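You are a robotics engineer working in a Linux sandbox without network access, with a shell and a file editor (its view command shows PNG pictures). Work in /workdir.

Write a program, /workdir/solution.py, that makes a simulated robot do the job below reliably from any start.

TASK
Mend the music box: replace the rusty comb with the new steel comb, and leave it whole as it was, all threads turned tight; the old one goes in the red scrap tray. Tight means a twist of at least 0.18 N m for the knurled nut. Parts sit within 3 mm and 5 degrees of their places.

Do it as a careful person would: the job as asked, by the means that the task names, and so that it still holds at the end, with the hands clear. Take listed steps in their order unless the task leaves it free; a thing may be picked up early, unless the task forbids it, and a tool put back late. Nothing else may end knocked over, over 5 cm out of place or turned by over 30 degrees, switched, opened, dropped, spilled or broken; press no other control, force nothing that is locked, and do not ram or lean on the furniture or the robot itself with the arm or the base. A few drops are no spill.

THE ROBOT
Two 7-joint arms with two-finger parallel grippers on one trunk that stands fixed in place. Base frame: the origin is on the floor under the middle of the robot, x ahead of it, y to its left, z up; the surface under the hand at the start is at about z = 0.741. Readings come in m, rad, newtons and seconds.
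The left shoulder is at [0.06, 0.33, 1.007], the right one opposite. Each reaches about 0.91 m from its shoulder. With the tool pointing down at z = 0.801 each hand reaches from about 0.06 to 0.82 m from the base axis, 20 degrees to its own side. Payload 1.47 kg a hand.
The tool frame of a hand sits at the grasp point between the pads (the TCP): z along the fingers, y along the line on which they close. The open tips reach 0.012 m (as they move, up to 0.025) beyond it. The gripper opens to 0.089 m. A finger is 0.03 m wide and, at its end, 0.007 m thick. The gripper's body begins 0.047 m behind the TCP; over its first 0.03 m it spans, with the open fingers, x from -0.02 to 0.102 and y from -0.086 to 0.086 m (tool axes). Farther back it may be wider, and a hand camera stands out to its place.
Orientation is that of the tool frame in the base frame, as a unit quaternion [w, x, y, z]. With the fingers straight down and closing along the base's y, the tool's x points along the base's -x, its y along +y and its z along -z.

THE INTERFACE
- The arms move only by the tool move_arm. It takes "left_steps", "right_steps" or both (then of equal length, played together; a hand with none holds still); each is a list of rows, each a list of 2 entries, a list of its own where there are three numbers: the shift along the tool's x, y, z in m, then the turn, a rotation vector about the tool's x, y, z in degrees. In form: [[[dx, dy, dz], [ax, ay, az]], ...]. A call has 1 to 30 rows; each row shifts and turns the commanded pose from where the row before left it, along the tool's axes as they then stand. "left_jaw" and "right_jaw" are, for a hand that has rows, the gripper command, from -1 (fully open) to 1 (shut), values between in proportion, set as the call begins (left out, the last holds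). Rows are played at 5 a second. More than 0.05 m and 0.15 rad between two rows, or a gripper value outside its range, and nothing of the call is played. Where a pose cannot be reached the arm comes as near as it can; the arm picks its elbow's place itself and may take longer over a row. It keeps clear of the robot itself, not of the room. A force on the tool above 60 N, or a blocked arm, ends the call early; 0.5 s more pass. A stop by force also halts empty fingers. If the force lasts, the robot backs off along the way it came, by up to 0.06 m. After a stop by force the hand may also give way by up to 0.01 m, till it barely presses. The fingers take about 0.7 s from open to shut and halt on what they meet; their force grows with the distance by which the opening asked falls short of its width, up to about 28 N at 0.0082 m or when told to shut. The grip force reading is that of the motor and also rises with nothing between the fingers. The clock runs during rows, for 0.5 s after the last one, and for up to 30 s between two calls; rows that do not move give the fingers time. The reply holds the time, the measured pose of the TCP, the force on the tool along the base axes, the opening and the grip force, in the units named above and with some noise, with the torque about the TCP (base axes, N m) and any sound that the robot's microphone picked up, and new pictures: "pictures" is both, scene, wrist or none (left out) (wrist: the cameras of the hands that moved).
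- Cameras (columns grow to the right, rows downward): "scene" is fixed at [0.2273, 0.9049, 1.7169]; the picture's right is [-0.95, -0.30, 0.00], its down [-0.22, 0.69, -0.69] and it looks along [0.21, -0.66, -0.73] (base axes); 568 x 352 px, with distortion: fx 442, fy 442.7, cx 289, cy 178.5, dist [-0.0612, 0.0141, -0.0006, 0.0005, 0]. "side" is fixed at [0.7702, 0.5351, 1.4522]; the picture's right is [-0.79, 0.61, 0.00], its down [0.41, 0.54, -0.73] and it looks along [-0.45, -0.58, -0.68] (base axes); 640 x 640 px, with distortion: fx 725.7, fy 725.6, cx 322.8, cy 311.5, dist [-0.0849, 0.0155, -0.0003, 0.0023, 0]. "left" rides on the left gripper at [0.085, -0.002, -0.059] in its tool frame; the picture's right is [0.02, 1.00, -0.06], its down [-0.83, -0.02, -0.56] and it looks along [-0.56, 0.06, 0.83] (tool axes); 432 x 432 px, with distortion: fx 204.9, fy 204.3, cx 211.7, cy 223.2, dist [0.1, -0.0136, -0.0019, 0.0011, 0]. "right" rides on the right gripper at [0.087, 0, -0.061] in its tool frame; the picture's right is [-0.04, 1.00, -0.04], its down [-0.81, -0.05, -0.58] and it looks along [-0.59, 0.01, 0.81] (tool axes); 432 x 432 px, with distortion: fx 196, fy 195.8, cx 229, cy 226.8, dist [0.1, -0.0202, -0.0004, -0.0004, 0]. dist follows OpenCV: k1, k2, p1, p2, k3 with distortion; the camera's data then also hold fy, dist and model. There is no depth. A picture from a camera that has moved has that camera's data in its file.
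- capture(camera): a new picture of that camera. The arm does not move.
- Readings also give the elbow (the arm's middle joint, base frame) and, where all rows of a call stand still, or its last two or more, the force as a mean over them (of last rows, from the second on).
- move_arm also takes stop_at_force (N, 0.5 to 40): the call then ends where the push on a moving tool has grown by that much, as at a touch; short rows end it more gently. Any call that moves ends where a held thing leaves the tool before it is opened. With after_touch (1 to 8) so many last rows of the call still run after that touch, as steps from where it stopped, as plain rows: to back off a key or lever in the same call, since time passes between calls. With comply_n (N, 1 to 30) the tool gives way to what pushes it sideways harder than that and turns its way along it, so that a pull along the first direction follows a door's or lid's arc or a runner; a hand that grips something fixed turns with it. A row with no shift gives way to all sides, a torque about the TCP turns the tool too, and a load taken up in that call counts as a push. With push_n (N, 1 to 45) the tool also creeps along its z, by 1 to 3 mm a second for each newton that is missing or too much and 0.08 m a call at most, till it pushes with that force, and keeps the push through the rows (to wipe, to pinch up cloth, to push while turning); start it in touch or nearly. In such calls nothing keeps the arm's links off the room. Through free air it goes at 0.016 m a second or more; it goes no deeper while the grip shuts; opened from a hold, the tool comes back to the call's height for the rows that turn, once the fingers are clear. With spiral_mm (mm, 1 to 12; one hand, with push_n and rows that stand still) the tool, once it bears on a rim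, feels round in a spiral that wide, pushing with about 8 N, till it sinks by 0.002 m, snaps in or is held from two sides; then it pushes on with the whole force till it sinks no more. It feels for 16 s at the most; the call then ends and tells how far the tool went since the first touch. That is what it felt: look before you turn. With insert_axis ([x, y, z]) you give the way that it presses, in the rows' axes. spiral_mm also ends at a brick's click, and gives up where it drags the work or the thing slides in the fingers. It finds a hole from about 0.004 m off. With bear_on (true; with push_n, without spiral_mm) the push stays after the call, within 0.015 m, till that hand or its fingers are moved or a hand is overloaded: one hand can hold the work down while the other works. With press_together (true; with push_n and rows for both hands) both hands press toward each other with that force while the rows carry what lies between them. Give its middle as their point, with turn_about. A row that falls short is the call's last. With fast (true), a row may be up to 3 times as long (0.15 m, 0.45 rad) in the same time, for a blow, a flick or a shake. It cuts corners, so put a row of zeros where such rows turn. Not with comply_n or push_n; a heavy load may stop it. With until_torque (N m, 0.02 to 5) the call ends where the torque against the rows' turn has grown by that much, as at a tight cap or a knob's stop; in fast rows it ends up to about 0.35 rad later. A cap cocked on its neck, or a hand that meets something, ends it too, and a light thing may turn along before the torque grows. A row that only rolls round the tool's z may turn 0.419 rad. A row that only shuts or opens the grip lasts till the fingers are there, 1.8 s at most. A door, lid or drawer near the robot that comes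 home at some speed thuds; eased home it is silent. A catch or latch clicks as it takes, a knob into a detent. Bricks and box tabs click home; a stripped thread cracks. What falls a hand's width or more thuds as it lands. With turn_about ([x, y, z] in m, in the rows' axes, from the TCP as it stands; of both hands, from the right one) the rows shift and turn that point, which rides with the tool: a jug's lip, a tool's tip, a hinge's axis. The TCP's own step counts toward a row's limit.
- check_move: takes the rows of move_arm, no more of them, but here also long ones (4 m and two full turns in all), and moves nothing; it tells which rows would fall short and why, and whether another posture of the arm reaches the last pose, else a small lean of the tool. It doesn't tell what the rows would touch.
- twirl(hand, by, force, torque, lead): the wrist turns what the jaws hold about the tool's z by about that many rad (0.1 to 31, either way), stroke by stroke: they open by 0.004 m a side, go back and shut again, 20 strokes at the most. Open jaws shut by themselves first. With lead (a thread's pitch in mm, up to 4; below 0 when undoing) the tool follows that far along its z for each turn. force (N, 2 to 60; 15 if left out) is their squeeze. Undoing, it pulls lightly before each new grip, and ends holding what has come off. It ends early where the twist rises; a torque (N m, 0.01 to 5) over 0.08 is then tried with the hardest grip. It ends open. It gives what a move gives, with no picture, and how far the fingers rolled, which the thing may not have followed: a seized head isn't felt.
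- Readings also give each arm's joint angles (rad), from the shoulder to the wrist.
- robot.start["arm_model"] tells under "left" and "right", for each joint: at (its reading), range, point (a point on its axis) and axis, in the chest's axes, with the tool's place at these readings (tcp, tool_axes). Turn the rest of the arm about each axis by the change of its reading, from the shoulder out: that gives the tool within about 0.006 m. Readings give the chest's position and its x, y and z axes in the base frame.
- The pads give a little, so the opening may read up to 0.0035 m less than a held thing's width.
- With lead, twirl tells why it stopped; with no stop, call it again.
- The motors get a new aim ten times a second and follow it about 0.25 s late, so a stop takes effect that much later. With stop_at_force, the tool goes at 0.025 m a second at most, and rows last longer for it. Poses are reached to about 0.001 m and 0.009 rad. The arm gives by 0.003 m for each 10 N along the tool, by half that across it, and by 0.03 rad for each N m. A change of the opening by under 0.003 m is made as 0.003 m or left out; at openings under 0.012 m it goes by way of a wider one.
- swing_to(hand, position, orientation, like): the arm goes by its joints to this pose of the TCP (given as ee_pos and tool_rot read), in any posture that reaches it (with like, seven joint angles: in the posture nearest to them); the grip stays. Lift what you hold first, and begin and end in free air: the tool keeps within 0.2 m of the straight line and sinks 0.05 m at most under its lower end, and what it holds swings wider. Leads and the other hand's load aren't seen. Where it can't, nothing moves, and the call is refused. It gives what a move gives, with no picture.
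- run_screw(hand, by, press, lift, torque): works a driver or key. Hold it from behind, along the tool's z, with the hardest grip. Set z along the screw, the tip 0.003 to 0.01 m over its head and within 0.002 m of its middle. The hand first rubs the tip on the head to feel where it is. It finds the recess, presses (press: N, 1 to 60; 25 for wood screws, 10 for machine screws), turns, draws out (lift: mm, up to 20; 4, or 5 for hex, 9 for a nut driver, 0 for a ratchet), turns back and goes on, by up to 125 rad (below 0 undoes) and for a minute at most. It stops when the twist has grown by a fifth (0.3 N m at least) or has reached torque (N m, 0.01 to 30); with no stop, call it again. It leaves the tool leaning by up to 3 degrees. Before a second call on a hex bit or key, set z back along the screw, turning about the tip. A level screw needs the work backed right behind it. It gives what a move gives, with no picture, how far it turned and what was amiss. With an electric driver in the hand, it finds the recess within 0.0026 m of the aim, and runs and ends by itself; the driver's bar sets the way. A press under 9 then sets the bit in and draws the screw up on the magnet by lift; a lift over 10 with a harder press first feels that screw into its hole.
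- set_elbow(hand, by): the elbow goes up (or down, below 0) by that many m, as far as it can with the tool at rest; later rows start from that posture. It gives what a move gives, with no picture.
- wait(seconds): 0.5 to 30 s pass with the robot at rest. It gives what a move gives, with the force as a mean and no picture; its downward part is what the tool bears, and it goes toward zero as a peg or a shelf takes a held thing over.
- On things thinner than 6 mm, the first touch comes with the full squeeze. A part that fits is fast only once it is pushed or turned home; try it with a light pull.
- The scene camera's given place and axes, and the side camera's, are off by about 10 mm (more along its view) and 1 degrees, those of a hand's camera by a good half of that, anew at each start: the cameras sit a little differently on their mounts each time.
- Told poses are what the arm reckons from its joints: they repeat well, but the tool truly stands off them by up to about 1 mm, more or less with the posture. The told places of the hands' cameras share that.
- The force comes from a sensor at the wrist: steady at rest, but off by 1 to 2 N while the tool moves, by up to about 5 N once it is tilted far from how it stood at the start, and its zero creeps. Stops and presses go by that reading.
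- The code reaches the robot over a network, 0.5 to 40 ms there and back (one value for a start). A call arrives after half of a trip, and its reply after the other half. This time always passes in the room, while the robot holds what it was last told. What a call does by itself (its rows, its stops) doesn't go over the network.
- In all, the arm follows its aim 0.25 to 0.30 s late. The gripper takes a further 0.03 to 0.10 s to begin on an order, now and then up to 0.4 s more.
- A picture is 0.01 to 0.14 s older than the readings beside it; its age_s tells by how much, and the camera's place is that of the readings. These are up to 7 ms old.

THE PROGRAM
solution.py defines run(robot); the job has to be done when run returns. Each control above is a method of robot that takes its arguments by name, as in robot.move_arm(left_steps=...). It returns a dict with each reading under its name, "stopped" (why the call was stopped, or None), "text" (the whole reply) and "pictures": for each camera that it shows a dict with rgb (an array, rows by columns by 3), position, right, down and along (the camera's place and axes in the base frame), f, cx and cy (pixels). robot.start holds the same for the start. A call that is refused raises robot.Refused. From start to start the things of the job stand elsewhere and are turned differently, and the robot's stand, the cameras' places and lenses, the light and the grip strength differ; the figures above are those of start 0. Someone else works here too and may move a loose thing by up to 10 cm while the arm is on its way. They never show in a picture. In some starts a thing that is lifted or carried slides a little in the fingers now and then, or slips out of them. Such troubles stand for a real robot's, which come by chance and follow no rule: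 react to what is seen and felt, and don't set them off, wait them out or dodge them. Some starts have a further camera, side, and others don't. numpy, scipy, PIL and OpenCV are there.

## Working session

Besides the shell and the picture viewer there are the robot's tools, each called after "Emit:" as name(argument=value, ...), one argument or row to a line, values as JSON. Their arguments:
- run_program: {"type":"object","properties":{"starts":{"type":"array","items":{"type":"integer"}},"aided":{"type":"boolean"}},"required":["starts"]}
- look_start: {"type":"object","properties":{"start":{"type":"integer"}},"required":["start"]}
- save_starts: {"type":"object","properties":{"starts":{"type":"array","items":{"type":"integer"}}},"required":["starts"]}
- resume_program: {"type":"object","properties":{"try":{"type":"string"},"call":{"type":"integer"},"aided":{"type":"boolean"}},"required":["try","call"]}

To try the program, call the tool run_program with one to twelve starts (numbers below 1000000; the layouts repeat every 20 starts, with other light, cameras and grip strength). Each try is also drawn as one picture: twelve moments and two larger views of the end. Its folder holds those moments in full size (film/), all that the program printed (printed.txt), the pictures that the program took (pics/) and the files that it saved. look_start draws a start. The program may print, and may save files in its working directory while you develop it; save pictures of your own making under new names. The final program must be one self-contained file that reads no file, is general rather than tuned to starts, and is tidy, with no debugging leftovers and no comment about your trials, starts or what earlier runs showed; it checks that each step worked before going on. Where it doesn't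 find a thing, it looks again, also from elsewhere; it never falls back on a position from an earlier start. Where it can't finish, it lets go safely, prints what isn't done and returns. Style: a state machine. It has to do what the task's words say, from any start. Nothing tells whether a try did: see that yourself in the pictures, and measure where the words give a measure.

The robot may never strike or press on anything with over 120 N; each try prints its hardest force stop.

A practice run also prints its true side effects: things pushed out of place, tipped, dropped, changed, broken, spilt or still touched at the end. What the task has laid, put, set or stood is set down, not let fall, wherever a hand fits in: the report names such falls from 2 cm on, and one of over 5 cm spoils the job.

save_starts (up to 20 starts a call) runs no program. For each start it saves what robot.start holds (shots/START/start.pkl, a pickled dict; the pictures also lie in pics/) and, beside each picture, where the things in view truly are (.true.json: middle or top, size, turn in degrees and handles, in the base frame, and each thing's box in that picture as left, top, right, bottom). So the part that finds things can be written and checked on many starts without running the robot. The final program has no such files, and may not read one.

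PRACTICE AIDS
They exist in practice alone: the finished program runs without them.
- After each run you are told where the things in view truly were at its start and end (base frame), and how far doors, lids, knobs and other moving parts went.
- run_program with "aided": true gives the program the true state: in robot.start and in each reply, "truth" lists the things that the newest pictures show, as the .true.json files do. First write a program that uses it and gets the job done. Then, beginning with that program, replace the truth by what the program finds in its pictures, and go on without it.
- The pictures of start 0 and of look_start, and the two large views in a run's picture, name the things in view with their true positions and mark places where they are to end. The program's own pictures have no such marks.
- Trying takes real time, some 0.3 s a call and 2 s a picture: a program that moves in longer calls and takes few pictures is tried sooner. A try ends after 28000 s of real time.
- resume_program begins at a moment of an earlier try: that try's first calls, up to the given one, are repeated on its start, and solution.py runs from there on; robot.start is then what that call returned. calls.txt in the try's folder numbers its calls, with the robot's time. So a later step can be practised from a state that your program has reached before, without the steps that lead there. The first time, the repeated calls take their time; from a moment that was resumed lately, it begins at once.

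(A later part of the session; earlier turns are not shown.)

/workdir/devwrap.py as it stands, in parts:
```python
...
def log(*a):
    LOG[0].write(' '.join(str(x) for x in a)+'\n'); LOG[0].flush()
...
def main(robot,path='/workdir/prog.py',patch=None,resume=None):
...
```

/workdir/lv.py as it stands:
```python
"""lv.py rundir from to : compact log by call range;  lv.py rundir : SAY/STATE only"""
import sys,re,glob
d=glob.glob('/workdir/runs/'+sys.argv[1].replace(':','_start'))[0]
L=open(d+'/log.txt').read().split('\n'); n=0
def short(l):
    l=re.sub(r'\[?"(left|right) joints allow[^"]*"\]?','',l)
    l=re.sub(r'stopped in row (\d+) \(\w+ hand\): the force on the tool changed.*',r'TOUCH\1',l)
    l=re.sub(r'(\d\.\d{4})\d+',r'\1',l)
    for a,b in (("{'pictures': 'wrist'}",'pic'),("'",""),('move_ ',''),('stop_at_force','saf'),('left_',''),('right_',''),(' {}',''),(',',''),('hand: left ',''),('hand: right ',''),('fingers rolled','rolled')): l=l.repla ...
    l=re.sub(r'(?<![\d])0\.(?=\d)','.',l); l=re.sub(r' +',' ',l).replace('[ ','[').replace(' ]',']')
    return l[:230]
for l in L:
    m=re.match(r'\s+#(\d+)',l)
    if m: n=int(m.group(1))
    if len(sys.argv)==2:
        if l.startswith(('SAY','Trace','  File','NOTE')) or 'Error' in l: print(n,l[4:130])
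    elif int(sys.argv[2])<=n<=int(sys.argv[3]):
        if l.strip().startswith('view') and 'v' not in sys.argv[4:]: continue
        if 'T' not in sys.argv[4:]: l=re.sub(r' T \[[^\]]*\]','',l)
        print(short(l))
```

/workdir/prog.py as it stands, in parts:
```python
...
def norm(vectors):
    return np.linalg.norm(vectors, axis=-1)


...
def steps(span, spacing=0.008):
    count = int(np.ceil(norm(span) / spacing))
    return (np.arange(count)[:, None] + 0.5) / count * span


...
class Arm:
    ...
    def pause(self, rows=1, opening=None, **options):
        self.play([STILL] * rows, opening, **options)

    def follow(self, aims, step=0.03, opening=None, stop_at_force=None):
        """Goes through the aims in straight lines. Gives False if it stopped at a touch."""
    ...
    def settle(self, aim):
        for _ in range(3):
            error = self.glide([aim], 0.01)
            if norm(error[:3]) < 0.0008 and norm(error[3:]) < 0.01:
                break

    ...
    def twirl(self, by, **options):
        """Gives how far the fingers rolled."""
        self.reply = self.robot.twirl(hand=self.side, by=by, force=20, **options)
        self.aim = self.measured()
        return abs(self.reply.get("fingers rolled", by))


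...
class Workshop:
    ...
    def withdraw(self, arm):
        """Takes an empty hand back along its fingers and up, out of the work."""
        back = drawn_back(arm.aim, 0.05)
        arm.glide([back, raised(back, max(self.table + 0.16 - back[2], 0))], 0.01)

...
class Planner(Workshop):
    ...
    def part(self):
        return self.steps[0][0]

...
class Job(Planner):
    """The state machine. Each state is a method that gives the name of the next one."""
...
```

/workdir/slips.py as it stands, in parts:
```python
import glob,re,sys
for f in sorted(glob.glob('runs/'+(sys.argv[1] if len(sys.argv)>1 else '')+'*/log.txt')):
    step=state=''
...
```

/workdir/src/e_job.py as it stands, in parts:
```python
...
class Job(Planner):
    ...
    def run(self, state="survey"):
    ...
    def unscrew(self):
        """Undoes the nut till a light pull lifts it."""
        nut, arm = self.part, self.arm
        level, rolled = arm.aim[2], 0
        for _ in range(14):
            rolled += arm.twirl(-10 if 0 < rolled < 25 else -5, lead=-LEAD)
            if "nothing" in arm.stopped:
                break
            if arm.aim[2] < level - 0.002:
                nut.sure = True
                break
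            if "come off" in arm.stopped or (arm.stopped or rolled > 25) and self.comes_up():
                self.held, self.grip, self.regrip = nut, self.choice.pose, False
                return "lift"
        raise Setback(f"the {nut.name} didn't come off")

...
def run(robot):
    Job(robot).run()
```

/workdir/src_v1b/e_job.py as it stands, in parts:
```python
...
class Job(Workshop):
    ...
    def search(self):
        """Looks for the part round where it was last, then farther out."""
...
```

```bash
cd /workdir && cat > tw.py <<'E'
"""tw.py run[:start] : twirl summary"""
import glob,sys,re
for d in sorted(glob.glob('runs/'+sys.argv[1].replace(':','_start')+('' if ':' in sys.argv[1] else '*'))):
    o=[]; z0=None; last=None
    for l in open(d+'/log.txt'):
        m=re.search(r"p \[([^\]]*)\].* w (\S+)",l)
        if l.startswith('STATE') and l.split()[1] in('unscrew','tighten'): o.append('\n   '+l.split()[1][0].upper()); z0=last
        if not m or not l.startswith('   #'): continue
        z=float(m[1].replace(',',' ').split()[2]); last=z
        if ' twirl ' in l:
            r=re.search(r'rolled: (\S+?)[\'"]',l); s=re.search(r'strokes: (\d+)',l); t=re.search(r'about ([\d.]+) N',l)
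            o.append('%.0f/%s@%.1f%s'%(abs(float(r[1])) if r else -1,s and s[1],(z-z0)*1e3,'HARD'+t[1] if t else 'off' if 'come off' in l else 'TQ' if 'rose to' in l else 'NOTHING' if 'nothing' in l else ''))
    print(d[5:],' '.join(o).replace('\n','' if len(sys.argv)>2 else '\n'))
E
python3 tw.py 016 1; python3 tw.py 011:22 1;  python3 tw.py 012:17 1; grep -n "def unscrew" -A22 src_v1b/e_job.py; grep -n "def make_nut" -A3 src_v1b/d_world.py;  grep -n "def twirl" -A6 src_v1b/c_arm.py
```

```text
016_start10    U 5/3@1.1 10/5@3.1 10/5@4.7 10/4@10.9off    U 5/3@1.9 10/5@4.2 10/5@6.7 10/4@9.0 4/2@14.7off    T 14/6@5.0 14/6@2.8 8/5@1.8TQ    T 14/6@3.0 14/6@1.4 7/5@-0.2TQ
016_start15    U 5/3@0.8 10/5@2.4 10/5@4.9 10/4@6.6 5/3@6.9 5/3@7.8 3/2@13.5off    U 5/3@0.6 10/5@2.5 10/5@4.3 10/4@5.9 5/4@7.7    T 14/6@-1.9 14/6@-3.4 14/6@-4.7 3/3@-5.2TQ    T 14/6@-1.4 14/6@-2.6 14/6@-3.8 3/3@-3.7TQ
016_start16    U 5/3@1.1 10/5@2.6 10/5@4.9 5/2@10.5off    U 5/3@0.7 10/5@2.2 10/5@3.8 4/2@9.2off    T 14/6@1.8 14/6@-0.4 7/5@-0.9TQ    T 14/6@0.7 14/6@-1.6 8/5@-2.5TQ
016_start17    U 5/3@1.3 10/5@2.6 10/5@4.8 10/4@7.7    U 4/6@4.1HARD0.72 4/7@4.5HARD0.57 10/5@6.0 10/6@8.0 5/5@8.7 5/3@11.7NOTHING
016_start22    U 5/3@0.9 10/5@2.6 10/5@3.7 10/4@5.4 5/3@11.2off    U 4/6@2.6HARD0.45 3/6@3.1HARD0.56 7/9@3.8 10/6@5.4 3/5@5.5HARD0.46 4/6@6.0HARD0.52 3/6@6.5HARD0.35 5/4@7.2 5/4@7.2 4/3@9.9NOTHING    U 5/4@0.9 10/6@3.0 10/4@4.5 10/4@6.1 5/3@7.0 5/3@7.5 5/3@7.8 4/2@13.9off    T 14/6@-1.1 14/6@-3.1 14/6@-5.0 1/2@-5.1TQ    T 14/6@1.0 14/6@-0.3 14/6@-1.8 1/2@-2.0TQ
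016_start23    U 5/3@0.9 10/5@2.5 10/5@4.5 10/4@6.4 3/2@11.6off    U 5/3@1.0 10/5@3.1 10/4@5.0 10/4@6.0 5/3@11.3off    T 14/6@-0.7 14/6@-2.5 11/6@-5.5TQ    T 14/6@-0.6 14/6@-3.5 11/6@-5.1TQ
016_start4    U 5/3@1.1 10/4@3.2 10/4@4.7 10/5@6.3 3/2@12.7off    U 5/3@1.1 10/4@2.9 10/4@5.3 10/5@7.6 5/3@8.3 5/4@9.1 5/5@14.7off    T 14/6@1.3 14/6@-0.8 12/7@-2.7TQ    T 14/6@1.3 14/6@-0.8 12/6@-2.6TQ
016_start5    U 5/4@1.2 10/4@3.4 10/5@5.8 9/7@7.4HARD0.53 5/5@12.2off    U 5/3@0.7 10/4@2.1 10/5@4.1 9/7@4.6HARD0.60    T 14/6@1.0 14/6@-0.6 4/4@-0.9TQ    T 14/6@1.0 14/6@0.1 4/4@0.3TQ
011_start22    U 16/6@2.7 16/6@5.5 6/3@6.7 3/2@12.8off    U 16/6@2.4 16/6@5.3 6/3@6.1 6/3@12.3off
012_start17    U 16/7@3.4 16/6@10.0off    U 16/7@3.4 16/6@5.8
453:    def unscrew(self):
454-        """Undoes the nut till a light pull lifts it."""
455-        nut, arm = self.part, self.arm
456-        rolled = 0
457-        for _ in range(12):
458-            rolled += arm.twirl(-16 if rolled < 25 else -6, lead=-LEAD)
459-            if "nothing" in arm.stopped:
460-                break
461-            if "come off" in arm.stopped or (arm.stopped or rolled > 25) and self.comes_up():
462-                self.held, self.grip = nut, Pose(UP * (nut.grip_height + FINGER_TIP), DOWN)
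463-                return "lift"
464-        nut.sure = False
465-        raise Setback(f"the {nut.name} didn't come off")
466-
467-    def comes_up(self):
468-        arm = self.arm
469-        seated = arm.aim
470-        arm.pause(4, opening=0)
471-        resting = arm.force()
472-        if not arm.feel(raised(seated, 0.006), 7, 0.001) and resting[2] - arm.force()[2] < 3.5:
473-            return True
474-        arm.follow([seated], step=0.002)
475-        arm.pause(3, opening=self.opening)
48:def make_nut(name, scale, y):
49-    return Part(name, "brass", scale, blocks((-0.013, 0.013, -0.013, 0.013, 0, 0.016)),
50-                circle(0, 0, 0.016, 0.0126, 28), [(0, 0, 0.016)], 0.003, 0.003, (0, y, NUT_SEAT))
51-
164:    def twirl(self, by, **options):
165-        """Gives how far the fingers rolled."""
166-        self.reply = self.robot.twirl(hand=self.side, by=by, force=20, **options)
167-        self.aim = self.measured()
168-        return abs(self.reply.get("fingers rolled", by))
```

```bash
cd /workdir && sed -n '76,80p' runs/016_start17/calls.txt | cut -c1-200; python3 lv.py 016:17 77 78 T | cut -c1-260; python3 lv.py 016:22 78 81 T | cut -c1-260; cat > solution.py <<'E'
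import numpy as np
Z=[[0,0,0],[0,0,0]]
def run(robot):
    def show(t,r): print(t,np.round(r['left_ee_pos'],4)[2],np.round(r.get('left_mean force',r['left_contact_force']),1),r['left_ft_torque'][2],r['left_grip_width'],round(r['left_joint angles'][6],2),r['stopped'] or '')
    show('shut',robot.move_arm(left_steps=[Z]*4,left_jaw=1))
    for k in range(12):
        show(k,robot.move_arm(left_steps=[[[0,0,0],[0,0,-5]]]*(1 if k<2 else 4)+[Z]*2))
    robot.move_arm(left_steps=[Z],pictures='both')
E
```

```text
76 310.7 s move_arm
77 313.6 s move_arm
78 356.2 s twirl
79 357.9 s move_arm
80 359.0 s move_arm
 #77 313.6 l n12 {saf: 5} p [.5094 -.0327 .8494] F [-.2 .0 .0] T [.01 -.03 .0] w .0414 j [.5 .5 .2 -1.] 
STATE unscrew call 77 t 313.6 [([.565 .185 .75] 87.0 0) ([.51 -.033 .828] -103.0 0)] grip [-.2 -.1 31.5]
 #78 356.2 twirl l n0 {by: -5 force: 20 lead: -1.1} p [.5098 -.0332 .8535] F [.1 .07 .0] T [-.03 -.01 .01] w .0414 j [.7 .5 -0. .5] it turns too hard or the strokes slip at about .72 N m [rolled: -4.416 strokes: 6]
 #78 335.7 l n1 pic p [.5373 -.047 .8929] F [.46 .01 .63] T [.02 .06 -.01] w .0389 j [.6 .5 .1 -.6] 
 fit [78] n170 h0 [.5222 -.0183 .7477] yaw 29.4 tilt .0 d [.1 .4 0.] e .86 h .00
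STATE grasp call 78 t 335.7 [([.46 .154 .755] -63.0 0) ([.538 -.046 .825] -60.0 0)] grip [.5 -.2 30.]
 #79 336.5 l n1 p [.5382 -.0473 .8918] F [.4 -.2 .1] T [.04 .07 .0] w .0389 j [.6 .5 .1 -.6] 
 #80 339.5 l n12 {saf: 5} p [.5379 -.0469 .8473] F [.3 .1 .7] T [-.01 .04 -.01] w .0389 j [.6 .6 .1 -.6] 
STATE unscrew call 80 t 339.5 [([.46 .154 .755] -63.0 0) ([.538 -.046 .825] -60.0 0)] grip [.5 -.2 30.]
 #81 384.9 twirl l n0 {by: -5 force: 20 lead: -1.1} p [.5386 -.0475 .8499] F [.29 -.37 .56] T [.04 .05 -.01] w .0363 j [.6 .6 .1 -.1] it turns too hard or the strokes slip at about .45 N m [rolled: -4.485 strokes: 6]
```

Emit:
resume_program(
  try="016_start17",
  call=77,
)

```text
start 17: the program ran to its end; ended at 335 s after 14 calls; force stops 0; side effects: tune nut1 is still touched; picture: runs/017_start17/film.png
truly, at the start (base frame, m): cylinder music box middle [0.549, -0.006, 0.788], turned -103.0 degrees; steel comb middle [0.418, 0.234, 0.748], turned 173.0 degrees; brass clamp bar middle [0.518, 0.001, 0.815], turned -103.0 degrees; knurled nut middle [0.526, 0.036, 0.828], turned -103.0 degrees; knurled nut middle [0.51, -0.034, 0.828], turned -103.0 degrees; rusty comb middle [0.535, -0.002, 0.804], turned -103.0 degrees; red scrap tray top [0.567, -0.266, 0.746], turned -74.0 degrees; red scrap tray middle [0.567, -0.266, 0.752], turned -74.0 degrees
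truly, at the end (base frame, m): cylinder music box middle [0.549, -0.005, 0.788], turned -103.0 degrees; steel comb middle [0.418, 0.234, 0.748], turned 173.0 degrees; brass clamp bar middle [0.518, 0.002, 0.815], turned -103.0 degrees; knurled nut middle [0.565, 0.185, 0.75], turned 87.0 degrees; knurled nut middle [0.51, -0.033, 0.829], turned 107.0 degrees; rusty comb middle [0.535, -0.002, 0.804], turned -103.0 degrees; red scrap tray top [0.567, -0.266, 0.746], turned -74.0 degrees; red scrap tray middle [0.567, -0.266, 0.752], turned -74.0 degrees; leaflet middle [0.855, 0.038, 0.877], turned -92.0 degrees
shut 0.8498 [-0.3  0.1  0.3] 0.0 0.0274 -1.05 
0 0.8498 [0.  0.5 0.3] -0.12 0.0274 -0.96 
1 0.8498 [-0.1  0.3  0.3] -0.04 0.0274 -0.88 
2 0.8499 [0.2 0.3 0. ] 0.03 0.0274 -0.56 
3 0.8499 [-0.1  0.1  0.1] 0.04 0.0274 -0.24 
4 0.85 [-0.2  0.   0.2] 0.02 0.0274 0.09 
5 0.8501 [-0.2  0.2  0.1] 0.02 0.0274 0.42 
6 0.8501 [-0.1  0.3  0.2] 0.03 0.0274 0.74 
7 0.8502 [-0.1  0.2  0.3] 0.03 0.0274 1.07 
8 0.8503 [-0.4 -0.1  0.2] 0.01 0.0274 1.4 
9 0.8503 [-0.4  0.1  0.1] 0.0 0.0274 1.71 
10 0.8503 [-0.3  0.2  0.1] 0.0 0.0274 2.03 
11 0.8504 [-0.2  0.1  0.4] 0.02 0.0274 2.36
```

```bash
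cd /workdir && grep -n "def grasp" -A20 src_v1b/e_job.py; cat > solution.py <<'E'
import numpy as np
Z=[[0,0,0],[0,0,0]]
def run(robot):
    def show(t,r): print(t,r['t'],np.round(r['left_ee_pos'],4)[2],np.round(r.get('left_mean force',r['left_contact_force']),1),r['left_ft_torque'][2],r['left_grip_width'],round(r['left_joint angles'][6],2),r['stopped'] or '')
    r=robot.twirl(hand='left',by=-5,force=20,lead=-1.1); show('tw',r); print(r['text'][-400:])
E
```

```text
434:    def grasp(self):
435-        part, arm = self.part, self.arm
436-        aim = arm.aim_at(part.pose @ self.grip)
437-        arm.settle(self.hover(aim))
438-        if arm.feel(aim, 5, 0.004):
439-            part.sure = False
440-            raise Setback(f"the fingers met something on the way to the {part.name}")
441-        if part.round and part.on_studs:
442-            return "unscrew"
443-        arm.pause(4, opening=0)
444-        if not self.holding(part):
445-            part.sure = False
446-            raise Setback(f"the {part.name} isn't between the fingers")
447-        self.held, self.grip = part, part.pose.inverse() @ arm.tool
448-        if not part.on_studs and not self.measure_grip(arm.look()):
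449-            self.held, part.sure = None, False
450-            raise Setback(f"the {part.name} doesn't sit right in the fingers")
451-        return "lift"
452-
453-    def unscrew(self):
454-        """Undoes the nut till a light pull lifts it."""
```

Emit:
resume_program(
  try="016_start17",
  call=77,
)

```text
start 17: the program ran to its end; ended at 344 s after 1 calls; force stops 0; side effects: none; picture: runs/018_start17/film.png
truly, at the start (base frame, m): cylinder music box middle [0.549, -0.006, 0.788], turned -103.0 degrees; steel comb middle [0.418, 0.234, 0.748], turned 173.0 degrees; brass clamp bar middle [0.518, 0.001, 0.815], turned -103.0 degrees; knurled nut middle [0.526, 0.036, 0.828], turned -103.0 degrees; knurled nut middle [0.51, -0.034, 0.828], turned -103.0 degrees; rusty comb middle [0.535, -0.002, 0.804], turned -103.0 degrees; red scrap tray top [0.567, -0.266, 0.746], turned -74.0 degrees; red scrap tray middle [0.567, -0.266, 0.752], turned -74.0 degrees
truly, at the end (base frame, m): cylinder music box middle [0.549, -0.005, 0.788], turned -103.0 degrees; steel comb middle [0.418, 0.234, 0.748], turned 173.0 degrees; brass clamp bar middle [0.518, 0.002, 0.815], turned -103.0 degrees; knurled nut middle [0.565, 0.185, 0.75], turned 87.0 degrees; knurled nut middle [0.51, -0.033, 0.829], turned -176.0 degrees; rusty comb middle [0.535, -0.002, 0.804], turned -103.0 degrees; red scrap tray top [0.567, -0.266, 0.746], turned -74.0 degrees; red scrap tray middle [0.567, -0.266, 0.752], turned -74.0 degrees; leaflet middle [0.855, 0.038, 0.877], turned -92.0 degrees
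tw 344.2 0.8508 [-0.   0.1  0. ] 0.0 0.0414 0.73 
force: [-0.7, -0.2, 0.5]
right_mean force: [-0.78, -0.17, 0.56]
right_ft_torque: [0.01, -0.11, -0.01]
right_grip_width: 0.0888
right_grasp_force: 0.1
right_joint angles: [0.646, -1.044, -0.597, 2.429, -0.51, 1.656, -2.274]
right_elbow: [-0.1071, -0.493, 1.1922]
chest position: [0.0001, -0.0001, 1.007]
chest axes: [[1.0, 0.0, 0.0], [0.0, 1.0, 0.0], [0.0, 0.0, 1.0]]
fingers rolled: -4.992
strokes: 4
```

```bash
cd /workdir && cat > solution.py <<'E'
import numpy as np
Z=[[0,0,0],[0,0,0]]
def run(robot):
    def show(t,r): print(t,np.round(r['left_ee_pos'],4)[2],np.round(r.get('left_mean force',r['left_contact_force']),1),r['left_ft_torque'][2],r['left_grip_width'],round(r['left_joint angles'][6],2),r['stopped'] or '',[(x['centre'][2],x['yaw']) for x in r.get('truth',[]) if x['name']=='knurled nut' and x['centre'][1]<0])
    show('pic',robot.move_arm(left_steps=[Z],pictures='wrist'))
    show('shut',robot.move_arm(left_steps=[Z]*4,left_jaw=1))
    for k in range(8):
        show(k,robot.move_arm(left_steps=[[[0,0,0],[0,0,-5]]]*(1 if k<2 else 4)+[Z]*2,**({'pictures':'wrist'} if k%3==1 else {})))
E
```

```text
(no output)
```

Emit:
resume_program(
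  try="016_start17",
  call=78,
  aided=true,
)

```text
start 17: the program ran to its end; ended at 371 s after 10 calls; force stops 0; side effects: tune nut1 is still touched; picture: runs/019_start17/film.png
truly, at the start (base frame, m): cylinder music box middle [0.549, -0.006, 0.788], turned -103.0 degrees; steel comb middle [0.418, 0.234, 0.748], turned 173.0 degrees; brass clamp bar middle [0.518, 0.001, 0.815], turned -103.0 degrees; knurled nut middle [0.526, 0.036, 0.828], turned -103.0 degrees; knurled nut middle [0.51, -0.034, 0.828], turned -103.0 degrees; rusty comb middle [0.535, -0.002, 0.804], turned -103.0 degrees; red scrap tray top [0.567, -0.266, 0.746], turned -74.0 degrees; red scrap tray middle [0.567, -0.266, 0.752], turned -74.0 degrees
truly, at the end (base frame, m): cylinder music box middle [0.549, -0.005, 0.788], turned -102.0 degrees; steel comb middle [0.418, 0.234, 0.748], turned 173.0 degrees; brass clamp bar middle [0.518, 0.002, 0.815], turned -103.0 degrees; knurled nut middle [0.565, 0.185, 0.75], turned 87.0 degrees; knurled nut middle [0.51, -0.033, 0.828], turned 176.0 degrees; rusty comb middle [0.535, -0.002, 0.804], turned -102.0 degrees; red scrap tray top [0.567, -0.266, 0.746], turned -74.0 degrees; red scrap tray middle [0.567, -0.266, 0.752], turned -74.0 degrees; leaflet middle [0.855, 0.038, 0.877], turned -92.0 degrees
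pic 0.8533 [0.  0.2 0. ] 0.0 0.0414 0.51  [(0.828, 175.0)]
shut 0.8534 [0.  0.2 0.2] 0.07 0.0274 0.51  [(0.828, 175.0)]
0 0.8533 [0.2 0.3 0.3] -0.19 0.0274 0.59  [(0.828, 175.0)]
1 0.8533 [-0.1  0.3  0.1] -0.05 0.0274 0.68  [(0.828, 175.0)]
2 0.8533 [ 1.4 -1.8  0.1] -0.19 0.0274 1.0  [(0.828, 175.0)]
3 0.8534 [ 0.8 -2.7  0.1] -0.21 0.0263 1.33  [(0.828, 175.0)]
4 0.8533 [ 3.  -3.1  0.1] -0.13 0.0274 1.66  [(0.828, 175.0)]
5 0.8534 [ 1.6 -1.7  1. ] -0.2 0.0274 1.98  [(0.828, 175.0)]
6 0.8534 [ 2.8 -0.2  0.5] -0.15 0.0263 2.31  [(0.828, 176.0)]
7 0.8533 [ 3.2 -0.2  0.5] -0.16 0.0274 2.64  [(0.828, 176.0)]
```

```bash
cd /workdir && cat > solution.py <<'E'
import numpy as np
Z=[[0,0,0],[0,0,0]]
def run(robot):
    def show(t,r): print(t,r['left_ft_torque'][2],r['left_grip_width'],round(r['left_joint angles'][6],2),(r['stopped'] or '')[:90],[x['yaw'] for x in r.get('truth',[]) if x['name']=='knurled nut' and x['centre'][1]<0 or x['name'].startswith('cyl')])
    show('shut',robot.move_arm(left_steps=[Z]*4,left_jaw=1))
    for k in range(6):
        show(k,robot.move_arm(left_steps=[[[0,0,0],[0,0,5]]]*(1 if k<3 else 3),pictures='wrist'))
    show('fast',robot.move_arm(left_steps=[[[0,0,0],[0,0,23]]]*2,pictures='wrist'))
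    for k in range(3):
        show('back',robot.move_arm(left_steps=[[[0,0,0],[0,0,-23]]]*3,pictures='wrist'))
E
```

```text
(no output)
```

Emit:
resume_program(
  try="016_start17",
  call=77,
  aided=true,
)

```text
start 17: the program ran to its end; ended at 325 s after 11 calls; force stops 0; side effects: tune nut1 is still touched; picture: runs/020_start17/film.png
truly, at the start (base frame, m): cylinder music box middle [0.549, -0.006, 0.788], turned -103.0 degrees; steel comb middle [0.418, 0.234, 0.748], turned 173.0 degrees; brass clamp bar middle [0.518, 0.001, 0.815], turned -103.0 degrees; knurled nut middle [0.526, 0.036, 0.828], turned -103.0 degrees; knurled nut middle [0.51, -0.034, 0.828], turned -103.0 degrees; rusty comb middle [0.535, -0.002, 0.804], turned -103.0 degrees; red scrap tray top [0.567, -0.266, 0.746], turned -74.0 degrees; red scrap tray middle [0.567, -0.266, 0.752], turned -74.0 degrees
truly, at the end (base frame, m): cylinder music box middle [0.549, -0.005, 0.788], turned -103.0 degrees; steel comb middle [0.418, 0.234, 0.748], turned 173.0 degrees; brass clamp bar middle [0.518, 0.002, 0.815], turned -103.0 degrees; knurled nut middle [0.565, 0.185, 0.75], turned 87.0 degrees; knurled nut middle [0.51, -0.033, 0.829], turned 72.0 degrees; rusty comb middle [0.535, -0.002, 0.804], turned -103.0 degrees; red scrap tray top [0.567, -0.266, 0.746], turned -74.0 degrees; red scrap tray middle [0.567, -0.266, 0.752], turned -74.0 degrees; leaflet middle [0.855, 0.038, 0.877], turned -92.0 degrees
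shut 0.0 0.0274 -1.05  [-103.0, -103.0]
0 0.18 0.0274 -1.12  [-103.0, -104.0]
1 0.1 0.0274 -1.2  [-103.0, -104.0]
2 0.09 0.0263 -1.29  [-103.0, -104.0]
3 0.34 0.0266 -1.54  [-103.0, -113.0]
4 0.16 0.0274 -1.79  [-103.0, -113.0]
5 0.42 0.0266 -2.02  [-103.0, -113.0]
fast 0.19 0.0274 -2.77  [-103.0, -115.0]
back 0.03 0.0263 -1.67  [-103.0, -66.0]
back 0.03 0.0263 -0.53  [-103.0, 3.0]
back 0.02 0.0263 0.6  [-103.0, 72.0]
```

```bash
cd /workdir && cat > solution.py <<'E'
import numpy as np
Z=[[0,0,0],[0,0,0]]
def run(robot):
    def show(t,r):
        q=robot.move_arm(left_steps=[Z],pictures='wrist')
        print(t,r['left_ee_pos'][2],r['left_grip_width'],round(r['left_joint angles'][6],2),r.get('fingers rolled'),(r['stopped'] or '')[:90],[(x['centre'][2],x['yaw']) for x in q.get('truth',[]) if x['name']=='knurled nut' and x['centre'][1]<0 or x['name'].startswith('cyl')])
    show('down',robot.move_arm(left_steps=[[[0,0,.002],[0,0,0]]]*3))
    show('tw20',robot.twirl(hand='left',by=-3,force=20,lead=-.1))
    show('tw60',robot.twirl(hand='left',by=-3,force=60))
    show('tw60t',robot.twirl(hand='left',by=-3,force=60,torque=1.5))
E
```

```text
(no output)
```

Emit:
resume_program(
  try="016_start17",
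  call=78,
  aided=true,
)

```text
start 17: the program ran to its end; ended at 448 s after 8 calls; force stops 0; side effects: none; picture: runs/021_start17/film.png
truly, at the start (base frame, m): cylinder music box middle [0.549, -0.006, 0.788], turned -103.0 degrees; steel comb middle [0.418, 0.234, 0.748], turned 173.0 degrees; brass clamp bar middle [0.518, 0.001, 0.815], turned -103.0 degrees; knurled nut middle [0.526, 0.036, 0.828], turned -103.0 degrees; knurled nut middle [0.51, -0.034, 0.828], turned -103.0 degrees; rusty comb middle [0.535, -0.002, 0.804], turned -103.0 degrees; red scrap tray top [0.567, -0.266, 0.746], turned -74.0 degrees; red scrap tray middle [0.567, -0.266, 0.752], turned -74.0 degrees
truly, at the end (base frame, m): cylinder music box middle [0.549, -0.005, 0.788], turned -102.0 degrees; steel comb middle [0.418, 0.234, 0.748], turned 173.0 degrees; brass clamp bar middle [0.518, 0.001, 0.815], turned -103.0 degrees; knurled nut middle [0.565, 0.185, 0.75], turned 87.0 degrees; knurled nut middle [0.51, -0.034, 0.828], turned 177.0 degrees; rusty comb middle [0.535, -0.002, 0.804], turned -102.0 degrees; red scrap tray top [0.567, -0.266, 0.746], turned -74.0 degrees; red scrap tray middle [0.567, -0.266, 0.752], turned -74.0 degrees; leaflet middle [0.855, 0.038, 0.877], turned -92.0 degrees
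down 0.8475 0.0414 0.51 None  [(0.788, -102.0), (0.828, 175.0)]
tw20 0.8483 0.0407 1.31 -3.002  [(0.788, -102.0), (0.828, 175.0)]
tw60 0.8476 0.04 2.22 -3.002  [(0.788, -102.0), (0.828, 177.0)]
tw60t 0.8473 0.0411 2.09 -3.002  [(0.788, -102.0), (0.828, 177.0)]
```

```bash
cd /workdir && for r in 011 012 013 014; do python3 tw.py $r 1; done | sed 's/    T.*//; s/_start/:/; s/16\/6@//g' | cut -c1-170; python3 lv.py 016:22 81 92 | grep twirl | cut -c1-220;  python3 lv.py 016:22 148 168 T | grep -v STATE| cut -c1-150
```

```text
011:0    U 2.1 4.5 3/2@10.2off    U 2.4 5.3 3/2@10.4off
011:21    U 3.4 10.3off    U 3.1 5.7 6/3@6.4 3/2@12.0off
011:22    U 2.7 5.5 6/3@6.7 3/2@12.8off    U 2.4 5.3 6/3@6.1 6/3@12.3off
011:23    U 2.4 4.8 4/2@10.0off    U 2.9 5.3 6/3@6.9 6/5@8.0
011:25    U 15/6@3.7 6.5 6/5@13.0off    U 15/6@2.5 4.7 3/2@10.4off
011:26    U 2.7 5.2 6/3@6.1 6/3@7.2    U 2.4 4.1 6/3@9.3off
011:27    U 3.0 10/6@4.2 5/3@9.4off    U 2.8 5.2 3/2@10.9off
011:31    U 2.5 5.3 6/3@6.7 6/3@7.5 5/2@12.9off    U 3.9 7.9 6/3@8.3
011:32    U 3.2 14/6@4.6 6/3@4.9    U 2.8 14/5@5.0
011:36    U 2.9 14/5@10.3off    U 3.2 15/7@5.7
011:38    U 2.8 5.1 6/3@6.1 6/3@6.9 6/5@12.8off    U 3.1 5.4 6/3@6.2 6/3@7.0 6/3@13.1off
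011:39    U 3.1 4.8 3/2@10.4off    U 1.9 4.3 6/3@4.7 3/2@10.1off
012:1    U 4.1 11.8off    U 3.3 5.5 6/3@6.0 3/2@11.2off
012:10 
012:13    U 2.5 14/6@9.8off    U 3.1 14/5@5.2 3/2@10.9off
012:14    U 2.6 5.6    U 4.7 13/5@11.5off
012:15    U 5/6@-6.7HARD0.96 4/7@-2.5HARD0.56 3/6@-2.6HARD0.53 7/8@-1.8 12/8@-0.3 6/3@0.8 6/3@1.3 6/3@3.2 6/3@3.5 6/3@4.3 6/3@5.1 6/5@5.7    U 0/0@0.1NOTHING
012:17    U 16/7@3.4 10.0off    U 16/7@3.4 5.8
012:2    U 2.8 5.6 6/3@6.0 3/2@11.2off    U 2.9 5.0 6/3@6.5 6/3@12.4off
012:3    U 3.2 6.0 4/2@11.6off    U 3.7 6.5 6/3@7.6 6/3@8.4
012:4    U 2.3 5.3 6/3@6.0 3/2@12.2off    U 15/6@3.5 6.7 6/3@7.3 6/5@13.9off
012:5    U 15/6@3.1 5.7 6/5@11.6off    U 16/7@2.2 15/6@4.4 6/3@6.5
012:8    U 3.1 5.1 6/3@6.2 6/3@7.3 5/3@12.5off    U 3.0 6.4 6/3@8.4 6/5@9.6 6/5@10.3
012:9    U 3.1 6.1    U 2.4 5.8 6/5@11.0off
 #81 384.9 twirl l n0 {by: -5 force: 20 lead: -1.1} p [.5386 -.0475 .8499] F [.29 -.37 .56] w .0363 j [.6 .6 .1 -.1] it turns too hard or the strokes slip at about .45 N m [rolled: -4.485 strokes: 6]
 #87 434.9 twirl l n0 {by: -10 force: 20 lead: -1.1} p [.5377 -.0466 .8504] F [.35 -.48 .53] w .0375 j [.7 .6 -0. .9] it turns too hard or the strokes slip at about .56 N m [rolled: -3.403 strokes: 6]
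 #148 895.6 l n25 {jaw: .1306} p [.5529 -.0457 .8892] F [.0 -.4 .7] T [.06 -.03 -.02] w .0384 j [.5 .8 .2 -.3] 
 #149 896.4 l n1 p [.5518 -.0452 .889] F [.2 -.8 .8] T [.11 -.01 -.03] w .0384 j [.4 .8 .2 -.3] 
 #150 897.2 l n1 p [.5523 -.0454 .8895] F [.0 -.3 .5] T [.03 -.03 -.01] w .0384 j [.4 .8 .2 -.3] 
 #151 900.1 l n12 {saf: 5} p [.542 -.0462 .8459] F [.1 -.6 .7] T [.09 -.02 -.02] w .0384 j [.4 .8 .2 -.3] 
 #152 901.7 l n4 {jaw: 1.0} p [.542 -.0461 .8459] F [.22 -.49 .97] T [.16 -.21 -.11] w .0255 j [.4 .8 .2 -.3] 
 #153 903.1 l n10 {saf: 12} p [.5395 -.046 .8461] F [-6.0 3.2 2.8] T [.19 -.07 -.13] w .0255 j [.4 .8 .2 -.3] TOUCH5
 #154 904.3 l n3 p [.5395 -.046 .8461] F [-5.37 2.72 2.26] T [.17 -.02 -.12] w .0255 j [.4 .8 .2 -.3] 
 #155 905.0 l n1 p [.5395 -.0459 .8461] F [-3.2 -.1 .9] T [.22 -.29 -.07] w .0255 j [.4 .8 .2 -.3] 
 #156 906.4 l n10 {saf: 12} p [.5382 -.0458 .8463] F [-6.1 1.4 1.9] T [.22 -.12 -.06] w .0255 j [.4 .8 .2 -.3] TOUCH5
 #157 907.6 l n3 p [.5382 -.0458 .8463] F [-5.59 1.12 1.4] T [.19 .14 .0] w .0255 j [.4 .8 .2 -.3] 
 #158 908.3 l n1 p [.5382 -.0458 .8463] F [-5.2 .7 .6] T [.27 -.17 -.05] w .0255 j [.4 .8 .2 -.3] 
 #159 909.6 l n10 {saf: 12} p [.5379 -.0458 .8463] F [-3.5 -.9 .9] T [.17 -.03 .01] w .0255 j [.4 .8 .2 -.3] TOUCH4
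 #160 910.8 l n3 p [.538 -.0458 .8463] F [-3.9 -.66 .7] T [.23 -.13 -.12] w .0255 j [.4 .8 .2 -.3] 
 #161 911.5 l n1 p [.538 -.0458 .8463] F [-3.1 -1.2 .7] T [.22 -.16 .0] w .0255 j [.4 .8 .2 -.3] 
 #162 912.9 l n10 {saf: 12} p [.5364 -.0454 .8461] F [-4.4 -.1 .7] T [.26 -.19 -.01] w .0255 j [.4 .8 .2 -.3] TOUCH4
 #163 914.1 l n3 p [.5364 -.0454 .8461] F [-5.66 .65 1.02] T [.27 -.15 -.05] w .0255 j [.4 .8 .2 -.3] 
 #164 914.8 l n1 p [.5364 -.0454 .8461] F [-3.9 -.3 .7] T [.13 .09 .01] w .0255 j [.4 .8 .2 -.3] 
 #165 916.4 l n10 {saf: 12} p [.5344 -.0451 .8473] F [-7.4 1.6 -3.6] T [.24 -.15 .05] w .0255 j [.4 .7 .2 -.3] TOUCH6
 #166 917.6 l n3 p [.5344 -.0451 .8472] F [-7.66 2.38 -3.41] T [.2 .1 .05] w .0255 j [.4 .7 .2 -.3] 
 #167 918.3 l n1 p [.5344 -.0451 .8473] F [-5.6 1.6 -3.8] T [.13 .13 .07] w .0255 j [.4 .7 .2 -.3] 
 #168 919.1 l n1 {saf: 15} p [.5344 -.0451 .8473] F [-6.5 1.7 -2.6] T [.25 -.19 .0] w .0255 j [.4 .7 .2 -.3] 
SAY lift: the right nut sticksTraceback (most recent call last):
  File "/workdir/tw.py", line 5, in <module>
    for l in open(d+'/log.txt'):
             ~~~~^^^^^^^^^^^^^^
FileNotFoundError: [Errno 2] No such file or directory: 'runs/013_start15/log.txt'
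Traceback (most recent call last):
  File "/workdir/tw.py", line 5, in <module>
    for l in open(d+'/log.txt'):
             ~~~~^^^^^^^^^^^^^^
FileNotFoundError: [Errno 2] No such file or directory: 'runs/014_start46/log.txt'
```

```bash
cd /workdir && cat > jam_test.py <<'E'
import sys; sys.path.insert(0,'/workdir')
import devwrap, numpy as np, os, re
def patch(P,job,log):
    rng=np.random.default_rng(int(abs(job.arms[0].aim[:3].sum())*1e5))
    def yaw(self):
        self.arm.pause(pictures='wrist'); T=self.arm.reply['truth']
        n=min((t for t in T if t['name']=='knurled nut'),key=lambda t:P.norm(t['centre']-self.part.middle)); b=[t['yaw'] for t in T if t['name'].startswith('cyl')]
        return n['yaw'],n['centre'][2]
    manual=rng.random()<0.42
    def unscrew(self):
        arm=self.arm; home=arm.aim.copy(); o=[]
        for k in range(12):
            if k:
                arm.twirl(12,lead=0.1,torque=0.24); s=arm.stopped
                if 'rose' not in s: log('NOTE tighten',s)
                arm.settle(home+[0,0,0,rng.uniform(-.3,.3),0,0])
            y0,z0=yaw(self); want=2
            if manual:
                arm.pause(4,opening=0); arm.follow([arm.aim+[0,0,.0003,1.5,0,0]]); want+=1.5
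            r=arm.twirl(-2,lead=-1.1); s=arm.stopped; dz=arm.aim[2]-home[2]
            y1,z1=yaw(self); d=(y1-y0-np.degrees(want)+180)%360-180
            log('NOTE cyc',manual,k,'short %.0f dz %.1f'%(d,dz*1e3),z0,z1,s)
            o.append('%.0f'%d+('!' if s else ''))
            if s and abs(d)>60: break
        P.print('M' if manual else 'A',' '.join(o))
        self.withdraw(arm); self.steps.pop(0)
        return 'prepare' if self.part.round else 'done'
    P.Job.unscrew=unscrew
def run(robot): devwrap.main(robot,patch=patch)
E
cp jam_test.py solution.py
```

```text
(no output)
```

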